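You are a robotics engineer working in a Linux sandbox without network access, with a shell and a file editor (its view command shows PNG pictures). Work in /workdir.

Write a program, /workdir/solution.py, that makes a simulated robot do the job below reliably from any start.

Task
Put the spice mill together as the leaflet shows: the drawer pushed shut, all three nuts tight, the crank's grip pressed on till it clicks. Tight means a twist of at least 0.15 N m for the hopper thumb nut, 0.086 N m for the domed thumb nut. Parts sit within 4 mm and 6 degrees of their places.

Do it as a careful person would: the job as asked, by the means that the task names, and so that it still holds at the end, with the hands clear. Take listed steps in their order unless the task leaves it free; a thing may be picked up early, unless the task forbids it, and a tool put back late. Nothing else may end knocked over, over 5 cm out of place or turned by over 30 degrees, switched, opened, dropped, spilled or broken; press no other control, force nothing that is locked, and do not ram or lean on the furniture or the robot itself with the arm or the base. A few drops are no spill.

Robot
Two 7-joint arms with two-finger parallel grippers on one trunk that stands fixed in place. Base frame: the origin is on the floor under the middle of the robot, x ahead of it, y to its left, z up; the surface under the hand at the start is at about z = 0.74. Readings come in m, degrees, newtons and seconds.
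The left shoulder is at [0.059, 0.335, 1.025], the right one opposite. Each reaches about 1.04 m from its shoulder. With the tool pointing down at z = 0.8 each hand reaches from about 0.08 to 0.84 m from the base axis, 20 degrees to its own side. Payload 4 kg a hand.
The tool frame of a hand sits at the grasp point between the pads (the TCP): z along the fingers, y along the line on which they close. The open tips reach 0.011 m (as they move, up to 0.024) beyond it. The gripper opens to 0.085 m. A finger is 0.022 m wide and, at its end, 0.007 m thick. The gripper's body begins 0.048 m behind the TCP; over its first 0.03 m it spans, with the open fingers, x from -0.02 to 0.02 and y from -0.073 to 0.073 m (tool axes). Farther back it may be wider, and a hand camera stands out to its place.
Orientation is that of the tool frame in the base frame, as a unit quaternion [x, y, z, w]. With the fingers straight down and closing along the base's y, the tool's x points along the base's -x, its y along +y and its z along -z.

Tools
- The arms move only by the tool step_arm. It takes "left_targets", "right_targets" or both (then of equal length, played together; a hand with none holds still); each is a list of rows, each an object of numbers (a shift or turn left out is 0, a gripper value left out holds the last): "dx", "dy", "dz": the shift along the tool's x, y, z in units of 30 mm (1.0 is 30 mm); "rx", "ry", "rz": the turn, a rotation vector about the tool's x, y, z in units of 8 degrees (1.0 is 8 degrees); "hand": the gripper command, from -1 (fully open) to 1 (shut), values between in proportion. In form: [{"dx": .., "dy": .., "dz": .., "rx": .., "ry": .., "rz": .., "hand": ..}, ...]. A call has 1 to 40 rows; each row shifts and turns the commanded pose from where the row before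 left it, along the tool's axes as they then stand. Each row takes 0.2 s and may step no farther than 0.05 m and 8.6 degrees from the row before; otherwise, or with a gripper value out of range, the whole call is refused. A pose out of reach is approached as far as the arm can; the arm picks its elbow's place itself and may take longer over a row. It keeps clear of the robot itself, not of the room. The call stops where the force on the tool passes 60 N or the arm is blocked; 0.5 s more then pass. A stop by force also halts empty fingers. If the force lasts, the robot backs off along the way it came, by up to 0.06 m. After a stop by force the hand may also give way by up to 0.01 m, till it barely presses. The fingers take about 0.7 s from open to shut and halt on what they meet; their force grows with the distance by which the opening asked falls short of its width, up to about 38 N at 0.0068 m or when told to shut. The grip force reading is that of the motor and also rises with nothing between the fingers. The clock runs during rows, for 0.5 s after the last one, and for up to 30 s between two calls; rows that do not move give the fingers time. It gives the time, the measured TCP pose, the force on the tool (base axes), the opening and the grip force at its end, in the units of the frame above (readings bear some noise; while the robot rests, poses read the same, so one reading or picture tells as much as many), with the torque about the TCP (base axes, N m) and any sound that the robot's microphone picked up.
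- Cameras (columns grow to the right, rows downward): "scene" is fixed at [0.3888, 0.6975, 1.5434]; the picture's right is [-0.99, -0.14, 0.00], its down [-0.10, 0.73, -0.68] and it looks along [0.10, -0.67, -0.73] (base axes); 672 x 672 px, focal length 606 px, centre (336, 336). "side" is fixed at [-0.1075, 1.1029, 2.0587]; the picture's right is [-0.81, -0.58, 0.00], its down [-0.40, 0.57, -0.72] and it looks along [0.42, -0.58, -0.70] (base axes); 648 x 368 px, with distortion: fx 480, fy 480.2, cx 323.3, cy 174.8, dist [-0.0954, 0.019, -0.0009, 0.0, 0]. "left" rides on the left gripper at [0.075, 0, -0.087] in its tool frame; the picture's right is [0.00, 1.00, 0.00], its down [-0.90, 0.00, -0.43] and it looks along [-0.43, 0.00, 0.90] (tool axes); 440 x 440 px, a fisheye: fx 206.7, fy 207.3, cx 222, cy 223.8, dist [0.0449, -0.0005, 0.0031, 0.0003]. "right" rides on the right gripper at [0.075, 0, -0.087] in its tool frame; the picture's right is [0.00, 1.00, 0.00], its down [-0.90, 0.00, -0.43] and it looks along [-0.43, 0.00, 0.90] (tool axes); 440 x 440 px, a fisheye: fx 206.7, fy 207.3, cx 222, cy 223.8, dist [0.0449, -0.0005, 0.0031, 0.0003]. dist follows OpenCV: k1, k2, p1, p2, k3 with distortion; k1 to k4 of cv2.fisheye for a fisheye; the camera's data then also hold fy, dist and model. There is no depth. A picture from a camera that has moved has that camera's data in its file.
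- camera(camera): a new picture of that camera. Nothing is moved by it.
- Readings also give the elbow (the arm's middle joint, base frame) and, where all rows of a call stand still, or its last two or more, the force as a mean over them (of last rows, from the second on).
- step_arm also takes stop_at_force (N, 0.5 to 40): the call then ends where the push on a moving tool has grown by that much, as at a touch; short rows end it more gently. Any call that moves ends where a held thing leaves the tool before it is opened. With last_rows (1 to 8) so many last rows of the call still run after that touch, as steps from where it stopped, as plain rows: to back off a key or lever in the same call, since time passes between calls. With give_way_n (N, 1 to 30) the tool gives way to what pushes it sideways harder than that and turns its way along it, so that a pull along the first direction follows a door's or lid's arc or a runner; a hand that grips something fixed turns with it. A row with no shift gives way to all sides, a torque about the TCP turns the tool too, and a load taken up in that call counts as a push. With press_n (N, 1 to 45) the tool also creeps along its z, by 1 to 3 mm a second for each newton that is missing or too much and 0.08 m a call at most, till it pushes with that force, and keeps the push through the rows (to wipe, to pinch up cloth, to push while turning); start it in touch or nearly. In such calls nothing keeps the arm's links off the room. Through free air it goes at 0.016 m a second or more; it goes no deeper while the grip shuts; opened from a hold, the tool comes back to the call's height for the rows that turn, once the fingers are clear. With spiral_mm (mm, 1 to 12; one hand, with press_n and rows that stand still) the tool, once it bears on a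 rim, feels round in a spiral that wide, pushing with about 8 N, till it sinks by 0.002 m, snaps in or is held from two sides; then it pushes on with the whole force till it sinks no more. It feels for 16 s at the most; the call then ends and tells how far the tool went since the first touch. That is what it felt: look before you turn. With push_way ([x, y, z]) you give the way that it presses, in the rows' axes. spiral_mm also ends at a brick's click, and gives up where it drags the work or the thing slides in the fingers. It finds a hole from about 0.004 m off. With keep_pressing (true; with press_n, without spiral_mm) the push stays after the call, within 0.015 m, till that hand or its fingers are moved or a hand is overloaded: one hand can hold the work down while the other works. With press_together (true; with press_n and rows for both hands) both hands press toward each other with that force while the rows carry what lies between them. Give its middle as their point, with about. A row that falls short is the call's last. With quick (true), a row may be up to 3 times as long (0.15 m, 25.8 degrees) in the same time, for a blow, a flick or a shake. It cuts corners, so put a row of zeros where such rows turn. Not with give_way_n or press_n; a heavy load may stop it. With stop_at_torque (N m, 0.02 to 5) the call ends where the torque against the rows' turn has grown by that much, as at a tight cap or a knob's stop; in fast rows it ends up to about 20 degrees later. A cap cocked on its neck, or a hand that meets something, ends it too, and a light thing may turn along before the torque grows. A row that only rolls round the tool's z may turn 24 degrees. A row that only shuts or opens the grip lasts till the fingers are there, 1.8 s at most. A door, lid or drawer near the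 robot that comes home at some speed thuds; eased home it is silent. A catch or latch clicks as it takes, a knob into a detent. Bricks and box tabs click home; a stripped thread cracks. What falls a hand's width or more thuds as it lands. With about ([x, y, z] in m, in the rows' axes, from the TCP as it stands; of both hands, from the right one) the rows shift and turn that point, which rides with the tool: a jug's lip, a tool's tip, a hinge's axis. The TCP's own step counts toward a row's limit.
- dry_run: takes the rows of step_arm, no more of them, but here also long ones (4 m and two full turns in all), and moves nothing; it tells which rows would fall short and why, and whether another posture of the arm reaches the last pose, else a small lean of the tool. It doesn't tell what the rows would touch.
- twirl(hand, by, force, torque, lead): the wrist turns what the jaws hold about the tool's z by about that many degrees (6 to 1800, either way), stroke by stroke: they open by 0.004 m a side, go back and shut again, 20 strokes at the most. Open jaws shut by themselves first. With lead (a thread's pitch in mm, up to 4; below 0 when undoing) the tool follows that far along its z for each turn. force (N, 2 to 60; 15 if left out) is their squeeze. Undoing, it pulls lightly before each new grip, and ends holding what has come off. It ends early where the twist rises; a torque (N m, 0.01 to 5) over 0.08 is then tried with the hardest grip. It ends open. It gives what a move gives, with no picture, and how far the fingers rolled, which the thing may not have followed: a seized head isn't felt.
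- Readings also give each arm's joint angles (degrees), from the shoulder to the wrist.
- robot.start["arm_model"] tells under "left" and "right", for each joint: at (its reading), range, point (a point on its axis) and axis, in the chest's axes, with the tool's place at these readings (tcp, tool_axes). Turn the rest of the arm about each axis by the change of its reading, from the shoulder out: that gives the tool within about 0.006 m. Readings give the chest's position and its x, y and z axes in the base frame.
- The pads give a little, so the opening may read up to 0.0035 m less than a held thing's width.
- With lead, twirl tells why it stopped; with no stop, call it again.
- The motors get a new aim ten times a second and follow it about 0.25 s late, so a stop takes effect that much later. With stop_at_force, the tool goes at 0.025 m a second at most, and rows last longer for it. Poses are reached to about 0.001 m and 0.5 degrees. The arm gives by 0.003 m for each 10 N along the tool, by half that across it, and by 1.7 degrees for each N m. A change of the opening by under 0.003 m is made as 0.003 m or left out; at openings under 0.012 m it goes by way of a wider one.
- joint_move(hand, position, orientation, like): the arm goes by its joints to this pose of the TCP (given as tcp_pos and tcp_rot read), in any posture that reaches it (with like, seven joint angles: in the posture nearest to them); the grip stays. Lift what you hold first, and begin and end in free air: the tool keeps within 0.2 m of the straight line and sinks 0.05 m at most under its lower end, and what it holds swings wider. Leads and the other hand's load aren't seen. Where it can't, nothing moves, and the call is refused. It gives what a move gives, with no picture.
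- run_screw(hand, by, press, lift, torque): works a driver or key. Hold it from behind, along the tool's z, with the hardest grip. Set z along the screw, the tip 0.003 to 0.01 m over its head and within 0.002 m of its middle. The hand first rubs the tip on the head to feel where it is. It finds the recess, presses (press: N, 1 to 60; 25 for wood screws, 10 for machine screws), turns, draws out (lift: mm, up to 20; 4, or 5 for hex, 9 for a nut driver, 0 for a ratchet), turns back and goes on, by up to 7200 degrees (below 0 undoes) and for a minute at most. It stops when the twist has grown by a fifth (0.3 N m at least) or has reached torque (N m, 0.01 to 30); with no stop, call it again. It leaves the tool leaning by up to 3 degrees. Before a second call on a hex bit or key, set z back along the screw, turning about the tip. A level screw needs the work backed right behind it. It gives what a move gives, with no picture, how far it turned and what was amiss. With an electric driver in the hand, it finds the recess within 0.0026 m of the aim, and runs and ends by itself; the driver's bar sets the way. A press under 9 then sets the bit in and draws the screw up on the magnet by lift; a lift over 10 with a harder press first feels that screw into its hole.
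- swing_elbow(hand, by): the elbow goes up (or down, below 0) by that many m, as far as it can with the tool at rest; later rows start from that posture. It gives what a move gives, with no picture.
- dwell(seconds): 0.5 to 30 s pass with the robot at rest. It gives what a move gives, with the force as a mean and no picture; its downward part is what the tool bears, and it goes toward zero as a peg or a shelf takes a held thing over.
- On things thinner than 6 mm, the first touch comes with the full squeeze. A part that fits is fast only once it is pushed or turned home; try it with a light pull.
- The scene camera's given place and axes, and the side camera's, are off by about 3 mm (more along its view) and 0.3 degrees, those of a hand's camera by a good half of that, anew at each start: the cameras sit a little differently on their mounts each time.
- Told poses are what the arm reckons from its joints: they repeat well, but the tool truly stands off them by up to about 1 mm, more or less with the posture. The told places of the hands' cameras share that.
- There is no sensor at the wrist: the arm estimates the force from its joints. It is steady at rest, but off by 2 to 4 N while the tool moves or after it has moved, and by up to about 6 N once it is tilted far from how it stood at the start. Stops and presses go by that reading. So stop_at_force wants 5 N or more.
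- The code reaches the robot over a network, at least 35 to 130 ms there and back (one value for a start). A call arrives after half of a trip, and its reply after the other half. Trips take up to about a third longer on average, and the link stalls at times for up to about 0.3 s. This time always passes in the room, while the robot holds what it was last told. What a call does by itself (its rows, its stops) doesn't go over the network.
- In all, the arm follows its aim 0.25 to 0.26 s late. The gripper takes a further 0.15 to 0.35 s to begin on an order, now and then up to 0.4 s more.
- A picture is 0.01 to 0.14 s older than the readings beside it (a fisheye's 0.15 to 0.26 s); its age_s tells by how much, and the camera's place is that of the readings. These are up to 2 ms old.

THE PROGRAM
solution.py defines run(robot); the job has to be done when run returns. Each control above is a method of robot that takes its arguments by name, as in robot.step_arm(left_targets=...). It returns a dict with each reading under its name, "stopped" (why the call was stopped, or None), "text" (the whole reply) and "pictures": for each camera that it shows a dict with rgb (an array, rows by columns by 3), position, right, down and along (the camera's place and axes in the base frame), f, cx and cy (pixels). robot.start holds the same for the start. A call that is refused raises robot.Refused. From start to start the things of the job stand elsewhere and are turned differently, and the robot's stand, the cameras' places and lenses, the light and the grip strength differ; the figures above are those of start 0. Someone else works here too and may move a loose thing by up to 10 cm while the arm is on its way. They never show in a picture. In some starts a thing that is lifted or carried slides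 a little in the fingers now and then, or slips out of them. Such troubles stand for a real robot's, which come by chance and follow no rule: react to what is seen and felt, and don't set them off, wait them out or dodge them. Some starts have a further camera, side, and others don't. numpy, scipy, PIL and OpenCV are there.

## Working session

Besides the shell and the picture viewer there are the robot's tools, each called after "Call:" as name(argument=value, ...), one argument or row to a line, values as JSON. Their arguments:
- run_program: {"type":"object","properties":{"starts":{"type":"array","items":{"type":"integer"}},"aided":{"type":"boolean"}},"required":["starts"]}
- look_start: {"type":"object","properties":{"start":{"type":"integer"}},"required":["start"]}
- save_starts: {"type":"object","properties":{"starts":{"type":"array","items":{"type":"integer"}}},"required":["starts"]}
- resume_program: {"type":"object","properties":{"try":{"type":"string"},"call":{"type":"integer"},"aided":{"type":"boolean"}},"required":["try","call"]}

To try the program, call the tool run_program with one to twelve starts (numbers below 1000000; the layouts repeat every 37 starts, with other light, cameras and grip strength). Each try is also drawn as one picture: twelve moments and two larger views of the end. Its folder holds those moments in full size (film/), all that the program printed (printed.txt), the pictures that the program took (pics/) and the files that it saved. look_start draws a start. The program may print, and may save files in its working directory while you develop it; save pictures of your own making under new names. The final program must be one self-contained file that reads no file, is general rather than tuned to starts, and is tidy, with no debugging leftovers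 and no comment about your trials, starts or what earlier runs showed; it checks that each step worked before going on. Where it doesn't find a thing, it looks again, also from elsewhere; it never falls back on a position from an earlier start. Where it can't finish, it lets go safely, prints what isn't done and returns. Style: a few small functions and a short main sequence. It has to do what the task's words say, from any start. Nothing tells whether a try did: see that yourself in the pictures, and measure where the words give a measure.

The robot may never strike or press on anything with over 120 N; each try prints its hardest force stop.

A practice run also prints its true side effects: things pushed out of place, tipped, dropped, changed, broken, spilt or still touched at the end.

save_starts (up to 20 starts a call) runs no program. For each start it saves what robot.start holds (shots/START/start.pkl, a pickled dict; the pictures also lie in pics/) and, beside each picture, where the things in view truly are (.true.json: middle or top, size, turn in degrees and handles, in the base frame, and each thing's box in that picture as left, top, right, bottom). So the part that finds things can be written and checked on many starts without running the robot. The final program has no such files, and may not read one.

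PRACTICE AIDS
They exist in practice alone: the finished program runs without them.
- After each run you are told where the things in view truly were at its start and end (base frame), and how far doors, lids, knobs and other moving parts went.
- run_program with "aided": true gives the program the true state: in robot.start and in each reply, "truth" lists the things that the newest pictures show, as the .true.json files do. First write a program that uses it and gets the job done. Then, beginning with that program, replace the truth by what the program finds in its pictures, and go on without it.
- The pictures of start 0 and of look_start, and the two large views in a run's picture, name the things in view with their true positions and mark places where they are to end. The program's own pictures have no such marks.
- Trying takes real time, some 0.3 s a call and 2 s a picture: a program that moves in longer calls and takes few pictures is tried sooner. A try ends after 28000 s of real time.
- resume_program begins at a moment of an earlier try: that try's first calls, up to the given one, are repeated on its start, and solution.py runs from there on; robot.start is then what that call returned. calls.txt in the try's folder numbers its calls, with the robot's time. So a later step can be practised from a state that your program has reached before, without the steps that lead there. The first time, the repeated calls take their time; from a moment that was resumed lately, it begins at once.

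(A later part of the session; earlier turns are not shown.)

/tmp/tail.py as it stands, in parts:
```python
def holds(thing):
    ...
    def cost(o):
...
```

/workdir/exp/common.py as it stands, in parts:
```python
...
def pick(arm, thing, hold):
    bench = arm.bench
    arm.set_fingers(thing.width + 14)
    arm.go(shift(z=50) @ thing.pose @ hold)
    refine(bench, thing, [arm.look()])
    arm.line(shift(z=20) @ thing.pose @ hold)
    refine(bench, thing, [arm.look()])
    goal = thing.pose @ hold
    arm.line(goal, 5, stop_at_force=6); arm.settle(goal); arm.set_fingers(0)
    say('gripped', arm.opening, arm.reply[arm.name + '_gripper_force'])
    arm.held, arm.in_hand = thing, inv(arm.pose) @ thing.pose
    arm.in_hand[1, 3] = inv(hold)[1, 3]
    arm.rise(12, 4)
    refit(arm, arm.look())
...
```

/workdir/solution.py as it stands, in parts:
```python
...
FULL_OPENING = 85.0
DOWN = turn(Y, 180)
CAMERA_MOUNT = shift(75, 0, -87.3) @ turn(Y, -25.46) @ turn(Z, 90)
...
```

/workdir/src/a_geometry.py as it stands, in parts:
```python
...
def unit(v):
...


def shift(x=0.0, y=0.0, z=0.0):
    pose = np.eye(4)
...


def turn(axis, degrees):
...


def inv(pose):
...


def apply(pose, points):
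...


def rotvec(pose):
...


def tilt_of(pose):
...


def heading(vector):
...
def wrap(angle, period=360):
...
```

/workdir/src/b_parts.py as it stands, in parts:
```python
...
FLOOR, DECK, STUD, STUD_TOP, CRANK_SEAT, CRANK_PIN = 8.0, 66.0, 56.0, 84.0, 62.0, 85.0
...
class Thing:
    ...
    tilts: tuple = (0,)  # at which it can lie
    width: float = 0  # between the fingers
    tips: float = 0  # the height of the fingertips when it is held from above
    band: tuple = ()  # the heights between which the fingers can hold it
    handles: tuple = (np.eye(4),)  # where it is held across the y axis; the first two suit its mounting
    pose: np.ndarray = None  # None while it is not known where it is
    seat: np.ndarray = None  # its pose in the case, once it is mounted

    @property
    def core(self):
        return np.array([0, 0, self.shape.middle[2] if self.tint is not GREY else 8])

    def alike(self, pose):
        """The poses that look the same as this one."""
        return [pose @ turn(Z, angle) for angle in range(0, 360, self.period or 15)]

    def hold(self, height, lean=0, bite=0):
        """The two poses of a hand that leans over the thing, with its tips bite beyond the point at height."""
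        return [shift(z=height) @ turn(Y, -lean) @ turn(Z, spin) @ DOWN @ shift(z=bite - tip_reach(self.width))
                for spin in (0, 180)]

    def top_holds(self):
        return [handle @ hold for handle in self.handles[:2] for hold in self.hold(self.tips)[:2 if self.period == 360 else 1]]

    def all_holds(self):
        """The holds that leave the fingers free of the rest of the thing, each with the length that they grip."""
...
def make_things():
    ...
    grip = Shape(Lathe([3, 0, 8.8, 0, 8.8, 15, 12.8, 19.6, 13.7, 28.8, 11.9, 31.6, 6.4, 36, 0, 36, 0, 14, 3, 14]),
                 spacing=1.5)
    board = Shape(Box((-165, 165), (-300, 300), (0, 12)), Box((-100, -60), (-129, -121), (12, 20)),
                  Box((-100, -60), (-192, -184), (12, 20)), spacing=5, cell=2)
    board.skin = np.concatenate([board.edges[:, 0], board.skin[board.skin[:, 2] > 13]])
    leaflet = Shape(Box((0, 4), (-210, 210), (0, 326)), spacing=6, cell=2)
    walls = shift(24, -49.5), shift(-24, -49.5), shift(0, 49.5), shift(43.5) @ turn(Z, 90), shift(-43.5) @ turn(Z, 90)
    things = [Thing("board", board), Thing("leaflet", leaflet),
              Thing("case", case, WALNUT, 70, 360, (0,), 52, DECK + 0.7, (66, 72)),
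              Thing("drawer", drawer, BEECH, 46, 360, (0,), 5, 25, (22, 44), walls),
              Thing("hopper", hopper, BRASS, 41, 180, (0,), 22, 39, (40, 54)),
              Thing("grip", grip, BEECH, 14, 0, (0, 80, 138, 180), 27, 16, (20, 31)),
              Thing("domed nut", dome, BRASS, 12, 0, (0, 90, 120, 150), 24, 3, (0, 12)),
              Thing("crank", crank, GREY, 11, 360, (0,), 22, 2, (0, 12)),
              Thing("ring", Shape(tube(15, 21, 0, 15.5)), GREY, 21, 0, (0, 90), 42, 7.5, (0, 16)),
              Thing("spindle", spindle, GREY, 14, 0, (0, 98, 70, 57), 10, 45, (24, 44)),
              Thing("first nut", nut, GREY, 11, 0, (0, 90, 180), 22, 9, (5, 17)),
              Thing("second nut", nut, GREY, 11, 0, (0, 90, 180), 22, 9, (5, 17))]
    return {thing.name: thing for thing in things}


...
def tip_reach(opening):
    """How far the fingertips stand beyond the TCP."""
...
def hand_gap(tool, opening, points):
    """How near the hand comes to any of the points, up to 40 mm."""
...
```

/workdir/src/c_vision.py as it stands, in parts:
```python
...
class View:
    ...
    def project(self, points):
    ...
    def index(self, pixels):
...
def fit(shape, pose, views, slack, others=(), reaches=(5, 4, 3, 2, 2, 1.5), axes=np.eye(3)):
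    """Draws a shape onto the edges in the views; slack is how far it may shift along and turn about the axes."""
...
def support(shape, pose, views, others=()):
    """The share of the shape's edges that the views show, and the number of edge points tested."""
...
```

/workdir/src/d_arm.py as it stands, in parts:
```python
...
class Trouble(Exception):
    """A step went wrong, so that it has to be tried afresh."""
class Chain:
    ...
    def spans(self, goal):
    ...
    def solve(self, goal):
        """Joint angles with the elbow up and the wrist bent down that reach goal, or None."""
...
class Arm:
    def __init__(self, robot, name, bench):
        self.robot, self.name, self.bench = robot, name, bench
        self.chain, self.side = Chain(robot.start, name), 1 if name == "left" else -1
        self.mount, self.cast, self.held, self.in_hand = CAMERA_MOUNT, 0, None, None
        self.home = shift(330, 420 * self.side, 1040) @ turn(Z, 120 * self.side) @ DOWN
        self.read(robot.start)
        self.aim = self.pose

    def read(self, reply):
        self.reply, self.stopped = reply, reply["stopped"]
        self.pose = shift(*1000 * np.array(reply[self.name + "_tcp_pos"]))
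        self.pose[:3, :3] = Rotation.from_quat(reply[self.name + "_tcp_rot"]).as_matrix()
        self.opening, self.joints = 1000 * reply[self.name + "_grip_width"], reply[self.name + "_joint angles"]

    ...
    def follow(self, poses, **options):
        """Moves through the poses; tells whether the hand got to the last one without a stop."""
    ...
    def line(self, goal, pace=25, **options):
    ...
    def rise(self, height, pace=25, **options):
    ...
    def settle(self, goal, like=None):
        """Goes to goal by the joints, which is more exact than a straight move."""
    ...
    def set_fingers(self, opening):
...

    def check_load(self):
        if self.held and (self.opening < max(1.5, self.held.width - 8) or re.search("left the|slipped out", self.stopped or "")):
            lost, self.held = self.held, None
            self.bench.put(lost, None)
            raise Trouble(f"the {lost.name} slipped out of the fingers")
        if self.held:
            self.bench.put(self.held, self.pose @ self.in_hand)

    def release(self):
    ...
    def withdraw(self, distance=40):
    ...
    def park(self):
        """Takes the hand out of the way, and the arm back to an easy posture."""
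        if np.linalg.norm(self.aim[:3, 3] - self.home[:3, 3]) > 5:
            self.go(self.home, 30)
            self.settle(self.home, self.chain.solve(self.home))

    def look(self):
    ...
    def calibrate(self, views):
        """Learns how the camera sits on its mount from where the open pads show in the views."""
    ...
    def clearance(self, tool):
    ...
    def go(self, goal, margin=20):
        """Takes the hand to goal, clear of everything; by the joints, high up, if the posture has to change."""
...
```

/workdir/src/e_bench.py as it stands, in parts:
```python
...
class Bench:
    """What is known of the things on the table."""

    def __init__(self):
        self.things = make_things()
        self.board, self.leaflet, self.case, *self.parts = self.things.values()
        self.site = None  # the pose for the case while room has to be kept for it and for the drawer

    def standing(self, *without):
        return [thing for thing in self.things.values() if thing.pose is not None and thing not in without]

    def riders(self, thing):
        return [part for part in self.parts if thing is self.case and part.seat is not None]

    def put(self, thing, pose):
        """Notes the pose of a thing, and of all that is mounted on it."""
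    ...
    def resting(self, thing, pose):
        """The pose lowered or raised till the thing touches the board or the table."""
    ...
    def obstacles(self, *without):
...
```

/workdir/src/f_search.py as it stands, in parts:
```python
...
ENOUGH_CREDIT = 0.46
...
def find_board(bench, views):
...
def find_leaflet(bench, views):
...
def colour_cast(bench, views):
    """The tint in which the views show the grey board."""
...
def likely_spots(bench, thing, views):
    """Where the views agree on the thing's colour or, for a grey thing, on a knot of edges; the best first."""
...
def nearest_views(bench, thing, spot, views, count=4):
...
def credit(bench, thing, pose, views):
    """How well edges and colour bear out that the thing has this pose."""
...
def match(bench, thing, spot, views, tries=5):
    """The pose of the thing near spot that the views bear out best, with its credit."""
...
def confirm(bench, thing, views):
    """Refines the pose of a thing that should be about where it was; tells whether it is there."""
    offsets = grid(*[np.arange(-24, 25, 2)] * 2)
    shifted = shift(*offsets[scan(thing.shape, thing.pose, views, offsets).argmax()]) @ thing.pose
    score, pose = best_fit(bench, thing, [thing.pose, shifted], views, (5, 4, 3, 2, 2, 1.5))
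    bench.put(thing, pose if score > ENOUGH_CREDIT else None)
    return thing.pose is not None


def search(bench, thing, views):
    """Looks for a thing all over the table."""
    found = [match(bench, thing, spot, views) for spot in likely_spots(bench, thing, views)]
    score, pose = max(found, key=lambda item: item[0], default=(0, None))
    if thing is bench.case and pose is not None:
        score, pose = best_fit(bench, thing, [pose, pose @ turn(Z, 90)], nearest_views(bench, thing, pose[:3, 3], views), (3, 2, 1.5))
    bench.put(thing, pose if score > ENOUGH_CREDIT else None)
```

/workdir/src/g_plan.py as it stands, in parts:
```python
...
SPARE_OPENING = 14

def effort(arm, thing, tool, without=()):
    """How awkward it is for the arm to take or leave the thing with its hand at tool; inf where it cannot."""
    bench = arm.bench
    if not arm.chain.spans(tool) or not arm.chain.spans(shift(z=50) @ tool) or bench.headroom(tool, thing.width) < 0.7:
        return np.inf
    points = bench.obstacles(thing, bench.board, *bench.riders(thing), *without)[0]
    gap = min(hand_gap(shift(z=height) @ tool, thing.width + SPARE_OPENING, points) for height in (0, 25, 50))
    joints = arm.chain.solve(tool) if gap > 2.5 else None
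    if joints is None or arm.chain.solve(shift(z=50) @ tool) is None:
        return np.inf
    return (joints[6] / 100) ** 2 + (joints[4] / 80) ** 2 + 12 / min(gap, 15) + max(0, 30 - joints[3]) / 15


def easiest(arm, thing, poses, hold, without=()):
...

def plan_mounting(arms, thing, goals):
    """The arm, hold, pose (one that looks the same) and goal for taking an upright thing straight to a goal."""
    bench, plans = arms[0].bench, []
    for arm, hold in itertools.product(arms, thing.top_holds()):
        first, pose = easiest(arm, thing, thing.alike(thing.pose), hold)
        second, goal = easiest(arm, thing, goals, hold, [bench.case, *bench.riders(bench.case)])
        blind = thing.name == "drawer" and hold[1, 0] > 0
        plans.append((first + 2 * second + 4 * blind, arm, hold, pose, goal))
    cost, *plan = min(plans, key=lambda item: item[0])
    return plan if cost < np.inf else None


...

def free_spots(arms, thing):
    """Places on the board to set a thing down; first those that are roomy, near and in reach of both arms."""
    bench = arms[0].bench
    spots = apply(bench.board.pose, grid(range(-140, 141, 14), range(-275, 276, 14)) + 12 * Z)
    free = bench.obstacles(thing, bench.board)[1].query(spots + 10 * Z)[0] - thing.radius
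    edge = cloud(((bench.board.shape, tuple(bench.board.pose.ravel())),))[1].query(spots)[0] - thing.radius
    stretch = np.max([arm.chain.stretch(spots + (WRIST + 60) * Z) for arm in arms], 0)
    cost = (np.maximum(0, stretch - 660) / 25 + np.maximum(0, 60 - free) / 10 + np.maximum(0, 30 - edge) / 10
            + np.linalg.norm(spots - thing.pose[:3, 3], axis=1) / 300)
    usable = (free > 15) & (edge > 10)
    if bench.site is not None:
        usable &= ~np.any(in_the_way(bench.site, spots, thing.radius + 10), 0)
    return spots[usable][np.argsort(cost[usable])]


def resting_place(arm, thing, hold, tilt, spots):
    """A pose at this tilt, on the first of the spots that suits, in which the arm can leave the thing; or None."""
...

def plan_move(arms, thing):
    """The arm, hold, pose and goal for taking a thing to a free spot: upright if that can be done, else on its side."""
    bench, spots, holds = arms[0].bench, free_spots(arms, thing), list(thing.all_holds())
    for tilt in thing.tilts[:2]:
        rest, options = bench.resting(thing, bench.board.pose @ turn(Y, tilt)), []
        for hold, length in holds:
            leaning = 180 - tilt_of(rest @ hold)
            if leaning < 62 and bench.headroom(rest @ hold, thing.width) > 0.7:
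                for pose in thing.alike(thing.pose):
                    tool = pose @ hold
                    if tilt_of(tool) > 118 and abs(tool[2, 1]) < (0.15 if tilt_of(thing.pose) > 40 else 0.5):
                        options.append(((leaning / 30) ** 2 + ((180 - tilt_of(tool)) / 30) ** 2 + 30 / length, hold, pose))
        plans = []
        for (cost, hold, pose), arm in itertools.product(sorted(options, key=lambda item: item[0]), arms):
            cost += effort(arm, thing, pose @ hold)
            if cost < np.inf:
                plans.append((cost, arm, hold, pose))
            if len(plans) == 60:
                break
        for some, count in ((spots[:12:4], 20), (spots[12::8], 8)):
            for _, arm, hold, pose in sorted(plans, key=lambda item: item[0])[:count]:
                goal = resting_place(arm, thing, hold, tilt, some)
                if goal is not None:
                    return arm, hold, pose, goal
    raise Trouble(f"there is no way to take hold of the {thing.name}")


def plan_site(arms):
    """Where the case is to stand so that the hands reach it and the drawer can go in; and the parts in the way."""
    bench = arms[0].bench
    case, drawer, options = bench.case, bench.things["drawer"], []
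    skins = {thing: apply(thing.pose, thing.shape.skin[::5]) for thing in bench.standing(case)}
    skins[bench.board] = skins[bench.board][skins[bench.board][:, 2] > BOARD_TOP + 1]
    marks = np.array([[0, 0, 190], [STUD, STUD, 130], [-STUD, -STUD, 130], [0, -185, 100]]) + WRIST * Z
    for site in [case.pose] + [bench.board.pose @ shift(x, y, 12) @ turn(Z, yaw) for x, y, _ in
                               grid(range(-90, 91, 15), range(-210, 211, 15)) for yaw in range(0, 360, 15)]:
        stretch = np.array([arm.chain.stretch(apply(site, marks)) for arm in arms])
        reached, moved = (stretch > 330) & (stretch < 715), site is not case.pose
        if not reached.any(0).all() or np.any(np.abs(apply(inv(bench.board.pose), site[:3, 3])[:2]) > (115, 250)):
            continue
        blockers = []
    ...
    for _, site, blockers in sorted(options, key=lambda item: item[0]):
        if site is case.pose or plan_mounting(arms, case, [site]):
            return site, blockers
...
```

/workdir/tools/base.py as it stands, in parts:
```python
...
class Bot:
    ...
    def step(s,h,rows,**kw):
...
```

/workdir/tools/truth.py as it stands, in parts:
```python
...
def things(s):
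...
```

```bash
cd /workdir; 
python3 - <<'E'
import re
p='src/g_plan.py'; s=open(p).read()
s=s.replace('def plan_mounting(arms, thing, goals):','def plan_mounting(bench, thing, goals):').replace('    bench, plans = arms[0].bench, []\n    for arm, hold in itertools.product(arms,','    plans = []\n    for arm, hold in itertools.product(bench.arms,')
s=s.replace('def free_spots(arms, thing):','def free_spots(bench, thing):').replace('    bench = arms[0].bench\n','')
s=s.replace('for arm in arms]','for arm in bench.arms]')
s=s.replace('def plan_move(arms, thing):','def plan_move(bench, thing):').replace('bench, spots, holds = arms[0].bench, free_spots(arms, thing), list','spots, holds = free_spots(bench, thing), list')
s=s.replace('key=lambda item: item[0]), arms):','key=lambda item: item[0]), bench.arms):').replace('def plan_site(arms):','def plan_site(bench):').replace('plan_mounting(arms, case','plan_mounting(bench, case')
s=s.replace('''def effort(arm, thing, tool''','''def effort(arm, thing, tool''')
open(p,'w').write(s)
p='src/e_bench.py'; s=open(p).read()
s=s.replace('''    """What is known of the things on the table."""

    def __init__(self):
        self.things = make_things()
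''','''    """The two arms, and what is known of the things on the table."""

    def __init__(self, robot):
        self.arms = [Arm(robot, name, self) for name in ("left", "right")]
        self.things = make_things()
''').replace('''        self.site = None ''','''        self.facing = None  # the heading of the case's x axis, once it is known which side is open
        self.site = None ''')
open(p,'w').write(s)
p='src/d_arm.py'; s=open(p).read()
s=s.replace('''    def read(self, reply):''','''    @property
    def partner(self):
        return self.bench.arms[self is self.bench.arms[0]]

    @property
    def load(self):
        """The pose of what the hand holds."""
        return self.pose @ self.in_hand

    def read(self, reply):''').replace('self.bench.put(self.held, self.pose @ self.in_hand)','self.bench.put(self.held, self.load)')
open(p,'w').write(s)
E
grep -n "arms" src/g_plan.py
cat > src/h_skills.py <<'E'


# ---------------------------------------------------------------- looking round

def take_turn(arm, opening):
    arm.partner.park()
    arm.set_fingers(opening)


def tour(arm, spots):
    """The views from above the spots."""
    take_turn(arm, FULL_OPENING)
    views, lowest = [], arm.bench.obstacles(arm.bench.leaflet)[0][:, 2].max() + 50
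    for x, y, z in spots:
        goal = shift(x, y, max(z, lowest)) @ turn(Z, 90 * arm.side) @ DOWN @ shift(-75)
        goal[1, 3] = np.clip(goal[1, 3], -430, 430)
        nearer = (shift(-back) @ goal for back in range(0, 400, 15))
        arm.go(next((pose for pose in nearer if arm.chain.solve(pose) is not None), goal))
        views.append(arm.look())
    return views


def tour_board(arm, aside=0):
    spots = [(x + aside, (y + aside) * arm.side - 10, 165) for x, y in ((-85, 275), (125, 275), (125, 90), (-85, 90))]
    return tour(arm, apply(arm.bench.board.pose, spots))


def find_furniture(bench, aside):
    """Finds the board and the leaflet, tunes the cameras, and gives the close views of the board."""
    views = {arm: [] for arm in bench.arms}
    for arm in bench.arms:
        arm.set_fingers(FULL_OPENING)
        views[arm].append(arm.look())
    for arm in bench.arms:
        arm.settle(arm.home, arm.chain.solve(arm.home))
    for arm in bench.arms:
        views[arm] += tour(arm, [(540 + aside, 80 + 110 * arm.side, 1050)])
    find_board(bench, sum(views.values(), []))
    for arm in bench.arms:
        views[arm] += tour_board(arm, aside)
        arm.calibrate(views[arm])
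        cast = colour_cast(bench, views[arm])
        arm.cast += cast
        for view in views[arm]:
            view.tint -= cast
    bench.board.pose = fit(bench.board.shape, bench.board.pose, sum(views.values(), []), [8, 8, 0.01, 0.01, 0.01, 2])
    find_leaflet(bench, sum(views.values(), []))
    return [view for some in views.values() for view in some[1:]]


def peek(bench, target, eyes):
    """A view of target from one of the eye points, the earlier ones preferred; None if no hand gets there."""
    options = []
    for (rank, eye), arm, yaw in itertools.product(enumerate(eyes), bench.arms, range(0, 360, 30)):
        tool = shift(*eye) @ turn(Z, yaw) @ DOWN @ shift(*-CAMERA_MOUNT[:3, 3])
        askew = np.degrees(np.arccos(unit(target - eye) @ (tool @ CAMERA_MOUNT)[:3, 2]))
        if askew < 40 and arm.chain.spans(tool):
            options.append((rank + askew / 20 + 0.5 * (arm.aim is arm.home), arm, tool))
    for _, arm, tool in sorted(options, key=lambda item: item[0]):
        if bench.clearance(tool, FULL_OPENING) > 22 and arm.chain.solve(tool) is not None:
            take_turn(arm, FULL_OPENING)
            arm.go(tool)
            return arm.look()
    return None


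def peek_round(bench, spot):
    """Close views of a spot from up to three sides."""
    views = [peek(bench, spot, [spot + apply(turn(Z, side + aside), (far, 0, high))
                                for far, high in ((70, 130), (110, 170)) for aside in (0, 30, -30)])
             for side in (90, 180, 270)]
    return [view for view in views if view]


def survey(bench, aside=0):
    """Looks the table over from spots shifted by aside: is all where it was, and where is what is missing?"""
    if bench.leaflet.pose is None:
        views = find_furniture(bench, aside)
    else:
        views = [view for arm in bench.arms for view in tour_board(arm, aside)]
    loose = [thing for thing in (bench.case, *bench.parts) if thing.seat is None]
    for thing in loose:
        if thing.pose is not None:
            confirm(bench, thing, nearest_views(bench, thing, thing.pose[:3, 3], views))
    for thing in loose:
        if thing.pose is None:
            search(bench, thing, views)
    for thing in loose:
        for spot in likely_spots(bench, thing, views)[:3] if thing.pose is None else ():
            if thing.pose is None and match(bench, thing, spot, views)[0] > ENOUGH_CREDIT / 2:
                search(bench, thing, peek_round(bench, spot), [spot])


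# ---------------------------------------------------------------- taking and leaving things

PECKS = [(0, 0)] + [(radius * np.cos(angle), radius * np.sin(angle))
                    for radius, count in ((0.9, 4), (1.8, 8)) for angle in np.arange(count) * 2 * np.pi / count]


def sight(arm, thing, views=()):
    """Looks at a thing from where the hand is, to learn just where it stands."""
    views = [*views, arm.look()]
    if arm.held:
        refit(arm, views[-1])
    if not confirm(arm.bench, thing, views):
        raise Trouble(f"the {thing.name} is not where it was")
    return views


def refit(arm, view):
    """Corrects how the load sits in the hand."""
    thing = arm.held
    slack = [1, 0.3, 0.3, 2, 2, 0.5] if thing.radius > 30 else [1, 0.3, 0.3, 0.3, 2, 0.3]
    pose = fit(thing.shape, view.tool @ arm.in_hand, [view], slack, (), (3, 2, 2, 1.5), view.tool[:3, :3])
    arm.in_hand = inv(view.tool) @ pose
    arm.check_load()


def come_down(arm, thing, hold):
    """Brings the open hand round a thing, by sight."""
    take_turn(arm, thing.width + SPARE_OPENING)
    arm.go(shift(z=50) @ thing.pose @ hold)
    before, views = thing.pose, sight(arm, thing)
    if np.linalg.norm(thing.pose[:3, 3] - before[:3, 3]) > 6 and effort(arm, thing, thing.pose @ hold) == np.inf:
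        raise Trouble(f"the {thing.name} has moved")
    arm.line(shift(z=22) @ thing.pose @ hold, 12)
    sight(arm, thing, views)
    if not arm.line(thing.pose @ hold, 5, stop_at_force=7):
        raise Trouble(f"the fingers met something at the {thing.name}")
    arm.settle(thing.pose @ hold)


def pick(arm, thing, hold, pose):
    arm.bench.put(thing, pose)
    come_down(arm, thing, hold)
    arm.set_fingers(0)
    if not max(2, thing.width - 5) < arm.opening < thing.width + 3:
        raise Trouble(f"the fingers did not close on the {thing.name}")
    arm.held, arm.in_hand = thing, inv(arm.pose) @ thing.pose
    arm.in_hand = shift(y=apply(inv(hold), hold[:3, 3] * Z)[1] * 0) @ arm.in_hand
    arm.rise(15, 5)
    refit(arm, arm.look())


def put_down(arm, goal):
    """Leaves the load at goal and looks how it has come to stand."""
    bench, thing = arm.bench, arm.held
    arm.go(shift(z=14) @ goal @ inv(arm.in_hand), 12)
    refit(arm, arm.look())
    arm.line(shift(z=5) @ goal @ inv(arm.in_hand), 5)
    arm.line(shift(z=-1) @ goal @ inv(arm.in_hand), 2, stop_at_force=5)
    arm.release()
    arm.withdraw()
    search(bench, thing, [arm.look()], [apply(goal, thing.core)])
    if thing.pose is None:
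        raise Trouble(f"the {thing.name} did not stay where it was set down")


def set_aside(bench, thing):
    arm, hold, pose, goal = plan_move(bench, thing)
    pick(arm, thing, hold, pose)
    put_down(arm, goal)


def fetch(bench, thing, seats):
    """Picks a part up for one of its seats, after standing it up within reach if need be; gives the arm and the seat."""
    for _ in range(5):
        if thing.pose is None or bench.case.pose is None:
            raise Trouble(f"the {'case' if bench.case.pose is None else thing.name} was not found")
        plan = tilt_of(thing.pose) < 2.5 and plan_mounting(bench, thing, [bench.case.pose @ seat for seat in seats])
        if plan:
            arm, hold, pose, goal = plan
            pick(arm, thing, hold, pose)
            return arm, inv(bench.case.pose) @ goal
        set_aside(bench, thing)
    raise Trouble(f"the {thing.name} could not be made ready")


def lower(arm, seat, start, enough=2.5):
    """Lets the load down from start mm over its seat in the case, feeling for the way, till it is within enough of it."""
    case = arm.bench.case

    def over(x, y, z):
        return case.pose @ shift(x, y, z) @ seat @ inv(arm.in_hand)

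    arm.go(over(0, 0, start + 30), 12)
    sight(arm, case)
    arm.line(over(0, 0, start + 5), 10)
    height, misses = start + 1, 0
    while misses < len(PECKS):
        sight(arm, case)
        arm.settle(over(*PECKS[misses], height + 2))
        arm.line(over(*PECKS[misses], -2), 2, stop_at_force=5)
        reached = (inv(case.pose @ seat) @ arm.load)[2, 3]
        if reached < enough:
            return
        height, misses = reached, 0 if reached < height - 5 else misses + 1
        arm.rise(3)
    arm.rise(start + 10 - height, 5)
    raise Trouble(f"the {arm.held.name} did not go down on its seat")


def leave(arm, seat):
    """Lets go of a mounted part and looks that it stays on its seat."""
    bench, thing = arm.bench, arm.held
    arm.release()
    thing.seat = seat
    arm.rise(50, 10)
    if credit(bench, thing, bench.case.pose @ seat, sight(arm, bench.case)) < 0:
        thing.seat = thing.pose = None
        raise Trouble(f"the {thing.name} is not on its seat")


def mount(bench, name, seats, start, enough=2.5):
    thing = bench.things[name]
    if thing.seat is None:
        arm, seat = fetch(bench, thing, seats)
        lower(arm, seat, start, enough)
        leave(arm, shift(z=max(0, (inv(bench.case.pose @ seat) @ arm.load)[2, 3]) * (enough > 3)) @ seat)


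def let_go(bench):
    """Frees both hands: a load is set down, fingers are opened and drawn back."""
    for arm in bench.arms:
        if arm.held:
            arm.rise(30, 10)
            thing = arm.held
            spots = free_spots(bench, thing)[::4]
            goals = (resting_place(arm, thing, inv(arm.in_hand), tilt, spots[:15]) for tilt in thing.tilts)
            put_down(arm, next((goal for goal in goals if goal is not None), bench.resting(thing, thing.pose)))
        elif arm.aim is not arm.home:
            arm.set_fingers(min(FULL_OPENING, arm.opening + 8))
            arm.withdraw()
E
```

```text
28:    for arm, hold in itertools.product(bench.arms, thing.top_holds()):
44:    """Places on the board to set a thing down; first those that are roomy, near and in reach of both arms."""
48:    stretch = np.max([arm.chain.stretch(spots + (WRIST + 60) * Z) for arm in bench.arms], 0)
84:        for (cost, hold, pose), arm in itertools.product(sorted(options, key=lambda item: item[0]), bench.arms):
106:        stretch = np.array([arm.chain.stretch(apply(site, marks)) for arm in bench.arms])
```

```bash
cd /workdir; 
python3 - <<'E'
def sub(p,*pairs):
    s=open(p).read()
    for a,b in pairs:
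        assert a in s,(p,a); s=s.replace(a,b)
    open(p,'w').write(s)
sub('src/e_bench.py',("        self.facing = None  # the heading of the case's x axis, once it is known which side is open\n",""))
sub('src/d_arm.py',("if np.linalg.norm(self.aim[:3, 3] - self.home[:3, 3]) > 5:","if self.aim is not self.home:"),
 ('''    def check_load(self):''','''    def twirl(self, angle, torque):
        """Screws on what is between the fingers; tells whether the twist rose to torque."""
        self.read(self.robot.twirl(hand=self.name, by=angle, lead=1.0, force=15, torque=torque))
        self.aim = self.pose
        if self.stopped and "twist" not in self.stopped:
            raise Trouble(f"the turning ended early: {self.stopped}")
        return "torque asked" in (self.stopped or "")

    def check_load(self):'''))
sub('src/b_parts.py',('DECK + 0.7, (66, 72)),','DECK + 0.7, (66, 72), (np.eye(4), turn(Z, 90))),'))
sub('src/f_search.py',('''    bench.put(thing, pose if score > ENOUGH_CREDIT else None)
    return thing.pose is not None
''','''    if score > ENOUGH_CREDIT:
        bench.put(thing, pose)
    return score > ENOUGH_CREDIT
'''),('''def search(bench, thing, views):
    """Looks for a thing all over the table."""
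    found = [match(bench, thing, spot, views) for spot in likely_spots(bench, thing, views)]
    score, pose = max(found, key=lambda item: item[0], default=(0, None))
''','''def search(bench, thing, spots, views):
    """Looks for a thing at the spots; gives those at which it may be, if it is not clearly at any."""
    found = sorted([(*match(bench, thing, spot, views), spot) for spot in spots], key=lambda item: -item[0])
    score, pose, _ = found[0] if found else (0, None, None)
'''),('''    bench.put(thing, pose if score > ENOUGH_CREDIT else None)
''','''    bench.put(thing, pose if score > ENOUGH_CREDIT else None)
    return [spot for score, _, spot in found[:2] if thing.pose is None and score > ENOUGH_CREDIT / 2]
'''))
sub('src/h_skills.py',('''    loose = [thing for thing in (bench.case, *bench.parts) if thing.seat is None]
    for thing in loose:
        if thing.pose is not None:
            confirm(bench, thing, nearest_views(bench, thing, thing.pose[:3, 3], views))
    for thing in loose:
        if thing.pose is None:
            search(bench, thing, views)
    for thing in loose:
        for spot in likely_spots(bench, thing, views)[:3] if thing.pose is None else ():
            if thing.pose is None and match(bench, thing, spot, views)[0] > ENOUGH_CREDIT / 2:
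                search(bench, thing, peek_round(bench, spot), [spot])
''','''    loose, before = [thing for thing in (bench.case, *bench.parts) if thing.seat is None], bench.case.pose
    for thing in loose:
        if thing.pose is not None and not confirm(bench, thing, nearest_views(bench, thing, thing.pose[:3, 3], views)):
            bench.put(thing, None)
    doubts = [(thing, spot) for thing in loose if thing.pose is None
              for spot in search(bench, thing, likely_spots(bench, thing, views), views)]
    if before is not None:  # from above, the open side of the case looks like the side across from it
        found = before if bench.case.pose is None else bench.case.pose
        bench.put(bench.case, found if found[:3, 0] @ before[:3, 0] > 0 else found @ turn(Z, 180))
    for thing, spot in doubts:
        if thing.pose is None:
            search(bench, thing, [spot], peek_round(bench, spot))
'''),('''    arm.in_hand = shift(y=apply(inv(hold), hold[:3, 3] * Z)[1] * 0) @ arm.in_hand
''','''    arm.in_hand[1, 3] = inv(hold)[1, 3]
'''),('''    search(bench, thing, [arm.look()], [apply(goal, thing.core)])
    if thing.pose is None:
        raise Trouble(f"the {thing.name} did not stay where it was set down")
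''','''    bench.put(thing, goal)
    sight(arm, thing)
'''),('''def mount(bench, name, seats, start, enough=2.5):''','''def mount(bench, name, seats, start):'''),
('''        lower(arm, seat, start, enough)
        leave(arm, shift(z=max(0, (inv(bench.case.pose @ seat) @ arm.load)[2, 3]) * (enough > 3)) @ seat)
''','''        lower(arm, seat, start)
        leave(arm, seat)
'''),('''def lower(arm, seat, start, enough=2.5):
    """Lets the load down from start mm over its seat in the case, feeling for the way, till it is within enough of it."""''','''def lower(arm, seat, start):
    """Lets the load down on its seat in the case, feeling for the way from start mm over it on."""'''),('reached < enough','reached < 2.5'))
E
cat > src/i_steps.py <<'E'


# ---------------------------------------------------------------- the steps of the leaflet

FRONT, SHUT = np.array([0, -58.5, 30]), shift(0, -6, FLOOR)
NUT_SEAT, DOME_SEAT, THREAD = DECK + 4, DECK + 74, 5.5


def all_round(seat):
    return [seat @ turn(Z, angle) for angle in range(0, 360, 15)]


def view_front(bench, pose, sideways):
    """A view of the side of the case that is its front if it has this pose; None if no hand gets there."""
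    eyes = [FRONT + (x, -out, up) for out, up in ((130, 125), (110, 150), (160, 165), (80, 150), (110, 200)) for x in sideways]
    return peek(bench, apply(pose, FRONT), apply(pose, eyes))


def openness(view, pose):
    """How much darker the middle of the front is than the ends of the walls beside it."""
    def shade(xs):
        points = apply(pose, [(x, FRONT[1], z) for x in xs for z in range(14, 36, 2)])
        return np.log(np.median(view.image[view.index(view.project(points))][:, 0]) + 5)
    return max(shade(side * np.arange(50, 57)) - shade(side * np.arange(38, 45)) for side in (-1, 1))


def find_front(bench):
    case, signs = bench.case, []
    for spin in (0, 180):
        view = view_front(bench, case.pose @ turn(Z, spin), (0, 40, -40, 80, -80))
        signs.append(openness(view, case.pose @ turn(Z, spin)) if view and confirm(bench, case, [view]) else None)
    if signs == [None, None]:
        raise Trouble("the sides of the case could not be seen")
    bench.put(case, case.pose @ turn(Z, 180 * np.argmax([0.2 if sign is None else sign for sign in signs])))


def place_case(bench):
    """Sees to it that the case stands in reach, with room before its open side."""
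    if bench.case.pose is None:
        raise Trouble("the case was not found")
    find_front(bench)
    for _ in range(10):
        bench.site, blockers = plan_site(bench)
        if blockers:
            set_aside(bench, blockers[0])
        elif bench.site is bench.case.pose:
            return
        else:
            arm, hold, pose, goal = plan_mounting(bench, bench.case, [bench.site])
            pick(arm, bench.case, hold, pose)
            put_down(arm, goal)
    raise Trouble("no room could be made before the case")


def insert_drawer(bench):
    case, drawer = bench.case, bench.things["drawer"]
    if bench.site is None or np.abs(case.pose - bench.site).max() > 20:
        place_case(bench)
    arm, _ = fetch(bench, drawer, [shift(0, -130, FLOOR)])

    def at(y, x=0.0, z=0.0):
        return case.pose @ shift(x, y, FLOOR + 1.2 + z) @ inv(arm.in_hand)

    arm.go(at(-135), 8)
    for x, z in PECKS[:5]:
        for _ in range(2):
            sight(arm, case)
            arm.settle(at(-127, x, z))
        free = arm.line(at(-108, x, z), 3, stop_at_force=6)
        sight(arm, case)
        if free and (inv(case.pose) @ arm.load)[1, 3] > -110:
            break
        arm.line(at(-132), 5)
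    else:
        raise Trouble("the drawer did not go into the case")
    for y in (-85, -48):
        arm.line(at(y), 4, stop_at_force=8)
        sight(arm, case)
    drawer.seat = inv(case.pose) @ arm.load
    arm.release()
    arm.rise(60, 10)
    bench.site = None


def drawer_out(bench):
    """Looks how far the drawer stands out of the case."""
    case, drawer = bench.case, bench.things["drawer"]
    view = view_front(bench, case.pose, (80, -80, 40, -40, 0))
    if view is None or not confirm(bench, case, [view]):
        raise Trouble("the front of the case could not be seen")
    hiders = bench.hiders(drawer, case.pose)
    out = max(np.arange(-1, 80), key=lambda y: support(drawer.shape, case.pose @ shift(y=-y) @ SHUT, [view], hiders)[0])
    drawer.seat = shift(y=-out) @ SHUT
    bench.put(case, case.pose)
    return out


def shut_drawer(bench):
    """Pushes the knob with the edge of the shut fingers till the drawer is seen to be home."""
    def pusher(out, side):
        return (bench.case.pose @ shift(0, -76 - out, 29) @ turn(X, 20) @ turn(Z, 90 * side) @ DOWN @ shift(11 * side, 0, -18))

    for _ in range(4):
        out = drawer_out(bench)
        if out < 2:
            return
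        ways = [(arm, side) for side in (1, -1) for arm in sorted(bench.arms, key=lambda arm: arm.aim is arm.home)
                if bench.clearance(pusher(out + 12, side), 0) > 3
                and all(arm.chain.solve(pusher(y, side)) is not None for y in (out + 12, -3))]
        if not ways:
            break
        arm, side = ways[0]
        take_turn(arm, 0)
        arm.go(pusher(out + 12, side), 10)
        arm.line(pusher(-3, side), 4, stop_at_force=8)
        arm.line(pusher(25, side), 10)
        bench.things["drawer"].seat = SHUT
        bench.put(bench.case, bench.case.pose)
    raise Trouble("the drawer is not shut")


def tighten(arm, nut, seat, torque):
    """Runs a nut down its thread to its seat, till it takes the torque."""
    hold = nut.top_holds()[0]
    _, pose = easiest(arm, nut, nut.alike(nut.pose), hold)
    nut.pose = pose
    come_down(arm, nut, hold)
    arm.set_fingers(nut.width - 3)
    arm.follow([arm.aim @ turn(Z, 6 * k) for k in range(6)], press_n=4)
    if not any(arm.twirl(720, torque) for _ in range(7)):
        raise Trouble(f"the {nut.name} did not get tight")
    for _ in range(3):
        before = arm.aim
        if arm.twirl(120, torque) and abs(rotvec(inv(before) @ arm.aim)[2]) < 15:
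            break
    nut.seat = seat
    arm.rise(50, 10)


def fit_nut(bench, name, side):
    nut, seat = bench.things[name], shift(side * STUD, side * STUD, NUT_SEAT)
    mount(bench, name, all_round(shift(z=THREAD) @ seat), STUD_TOP - NUT_SEAT - THREAD)
    arm = min(bench.arms, key=lambda arm: easiest(arm, nut, nut.alike(nut.pose), nut.top_holds()[0])[0] + (arm.aim is arm.home))
    tighten(arm, nut, seat, 0.2)


def plan_steadying(bench, crank):
    """The arm and pose for keeping the crank's end between the fingers while the other hand is on the nut, with a cost."""
    tool = crank @ shift(CRANK_PIN) @ turn(Y, 60) @ turn(Z, 180) @ DOWN @ shift(z=8 - tip_reach(22))
    points = bench.obstacles(*bench.riders(bench.case))[0]
    for arm in sorted(bench.arms, key=lambda arm: -arm.side * crank[1, 0]):
        joints = [arm.chain.solve(tool @ shift(z=-back)) for back in (0, 35)]
        if (all(angles is not None for angles in joints) and hand_gap(tool @ shift(z=-35), 40, points) > 15
                and arm.partner.chain.spans(shift(*crank[:3, 3] + 90 * Z) @ DOWN)):
            return abs(joints[0][4]) / 100 + abs(joints[0][6]) / 200 - arm.side * crank[1, 0], arm, tool
    return np.inf, None, None


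def square_spindle(bench, seat):
    """Pinches the spindle's square and turns it to suit the crank's seat; learns just where the spindle stands."""
    case, spindle = bench.case, bench.things["spindle"]
    hold = shift(z=64 + tip_reach(7)) @ DOWN
    _, arm, yaw = min(((abs(joints[6]) + 50 * (arm.aim is arm.home), arm, yaw) for arm in bench.arms
                       for yaw in heading(seat[:3, 0]) + np.arange(0, 360, 90)
                       if (joints := arm.chain.solve(shift(z=30) @ spindle.pose @ turn(Z, yaw - heading(spindle.seat[:3, 0])) @ hold)) is not None),
                      key=lambda item: item[0], default=(0, None, 0))
    if arm is None:
        raise Trouble("no hand reaches the spindle")

    def pinch(spin, up=0):
        return case.pose @ shift(*spindle.seat[:3, 3] + up * Z) @ turn(Z, yaw + spin) @ hold

    take_turn(arm, 18)
    arm.go(pinch(0, 25))
    reseat(bench, spindle, sight(arm, case))
    arm.line(pinch(0), 5, stop_at_force=6)
    for spin in (0, 45, 22, -22):
        arm.line(pinch(spin))
        arm.set_fingers(0)
        arm.follow([arm.aim] * 3)
        if arm.opening < 7.9:
            break
        arm.set_fingers(18)
    arm.line(pinch(0))
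    arm.set_fingers(18)
    arm.rise(25)
    spindle.seat = shift(*spindle.seat[:3, 3]) @ turn(Z, yaw)
    reseat(bench, spindle, sight(arm, case))


def reseat(bench, part, views):
    """Learns from the views just how a mounted part sits in the case."""
    pose = fit(part.shape, part.pose, views, [2, 2, 0.01, 0.01, 0.01, 3 if part.period else 0.01],
               bench.hiders(part, part.pose), (3, 2, 2, 1.5))
    part.pose, part.seat = pose, inv(bench.case.pose) @ pose


def fit_crank(bench):
    """The crank points to a corner of the case if it can, so that pressing on its end will not tip the mill."""
    seat = min((shift(z=DECK + CRANK_SEAT) @ turn(Z, yaw) for yaw in range(0, 360, 15)),
               key=lambda seat: plan_steadying(bench, bench.case.pose @ seat)[0] + abs(wrap(heading(seat[:3, 0]) - 45, 90)) / 10)
    square_spindle(bench, seat)
    mount(bench, "crank", [shift(*bench.things["spindle"].seat[:2, 3]) @ seat], 23)


def read_crank(bench):
    """Looks where the crank points."""
    case, crank = bench.case, bench.things["crank"]
    end = apply(crank.pose, 50 * X)
    view = peek(bench, end, [apply(crank.pose, (x, y, z)) for z in (165, 200) for x, y in ((60, 70), (60, -70), (130, 0), (-20, 0))])
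    if view is None or not confirm(bench, case, [view]):
        raise Trouble("the crank could not be seen")
    crank.pose = max((crank.pose @ turn(Z, yaw) for yaw in range(0, 360, 3)), key=lambda pose: support(crank.shape, pose, [view])[0])
    reseat(bench, crank, [view])


def fit_dome(bench):
    """Screws the domed nut on while the other hand keeps the crank, and with it the spindle, from turning."""
    dome, seat = bench.things["domed nut"], shift(*bench.things["spindle"].seat[:2, 3], DOME_SEAT)
    mount(bench, dome.name, all_round(shift(z=THREAD) @ seat), 6.5)
    read_crank(bench)
    _, arm, tool = plan_steadying(bench, bench.things["crank"].pose)
    if arm is None:
        raise Trouble("no hand reaches the crank's end")
    take_turn(arm, 40)
    arm.go(tool @ shift(z=-35))
    if not arm.line(tool, 6, stop_at_force=7):
        raise Trouble("the fingers met the crank")
    arm.set_fingers(22)
    arm.busy = True
    try:
        tighten(arm.partner, dome, seat, 0.15)
    finally:
        arm.busy = False
    arm.partner.park()
    arm.set_fingers(40)
    arm.withdraw()


def fit_grip(bench):
    crank = bench.things["crank"]
    read_crank(bench)
    mount(bench, "grip", all_round(crank.seat @ shift(CRANK_PIN, 0, 7)), 12.5)


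STEPS = {
    "stand the case in reach": place_case,
    "slide the drawer in": insert_drawer,
    "push the drawer shut": shut_drawer,
    "set the grinding ring in": lambda bench: mount(bench, "ring", all_round(shift(z=DECK)), 6),
    "set the spindle in": lambda bench: mount(bench, "spindle", all_round(shift(z=DECK)), 16),
    "set the hopper on": lambda bench: mount(bench, "hopper", [shift(z=DECK) @ turn(Z, yaw) for yaw in (45, 225)], 46),
    "tighten the first hopper nut": lambda bench: fit_nut(bench, "first nut", 1),
    "tighten the second hopper nut": lambda bench: fit_nut(bench, "second nut", -1),
    "set the crank on": fit_crank,
    "tighten the domed nut": fit_dome,
    "press the grip on": fit_grip,
    "see that the drawer is still shut": shut_drawer,
}


def attempt(robot, bench, step):
    """Does a step; after a trouble it frees the hands, looks the table over anew and tries again."""
    for count in range(6):
        try:
            if count:
                let_go(bench)
            if count or bench.leaflet.pose is None:
                survey(bench, (0, 25, -25)[count % 3])
            step(bench)
            return True
        except (Trouble, robot.Refused) as trouble:
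            print("Trouble:", trouble)
    return False


def stand_clear(bench):
    let_go(bench)
    for arm in bench.arms:
        arm.park()


def run(robot):
    bench, left = Bench(robot), list(STEPS)
    while left and attempt(robot, bench, STEPS[left[0]]):
        left.pop(0)
    attempt(robot, bench, stand_clear)
    print("Not done: " + "; ".join(left) if left else "The spice mill is put together.")
E
python3 - <<'E'
def sub(p,*pairs):
    s=open(p).read()
    for a,b in pairs:
        assert a in s,(p,a); s=s.replace(a,b)
    open(p,'w').write(s)
import os; os.chdir('/workdir')
sub('src/h_skills.py',('''    arm.partner.park()
    arm.set_fingers(opening)''','''    if not arm.partner.busy:
        arm.partner.park()
    arm.set_fingers(opening)'''))
sub('src/d_arm.py',('''self.mount, self.cast, self.held, self.in_hand = CAMERA_MOUNT, 0, None, None''','''self.mount, self.cast, self.held, self.in_hand, self.busy = CAMERA_MOUNT, 0, None, None, False'''))
E
grep -n "cage\|min(\[" exp/e11.py | head -3
python3 - <<'E'
import sys; sys.path.insert(0,'/workdir/tools')
from dev import *
for spin in (0,180):
    t=shift(CRANK_PIN)@turn(Y,60)@turn(Z,spin)@DOWN; print(spin,t[:3,0],t[:3,2])
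for side in (1,-1):
    t=turn(X, 20) @ turn(Z, 90 * side) @ DOWN; print(side,t[:3,0],t[:3,2])
E
```

```text
6:        cage = lambda lean, k: c.pose @ shift(CRANK_PIN, 0, 0) @ turn(Y, lean) @ turn(Z, k) @ DOWN @ shift(z=8 - tip_reach(22))
7:        goal = min([cage(lean, k) for lean in (60,) for k in (0, 180) if R.chain.solve(cage(lean, k)) is not None], key=lambda p: p[2, 0])
0 [-0.5   0.    0.87] [-0.87  0.   -0.5 ]
180 [ 0.5  -0.   -0.87] [-0.87  0.   -0.5 ]
1 [-0.   -0.94 -0.34] [ 0.    0.34 -0.94]
-1 [-0.    0.94  0.34] [ 0.    0.34 -0.94]
```

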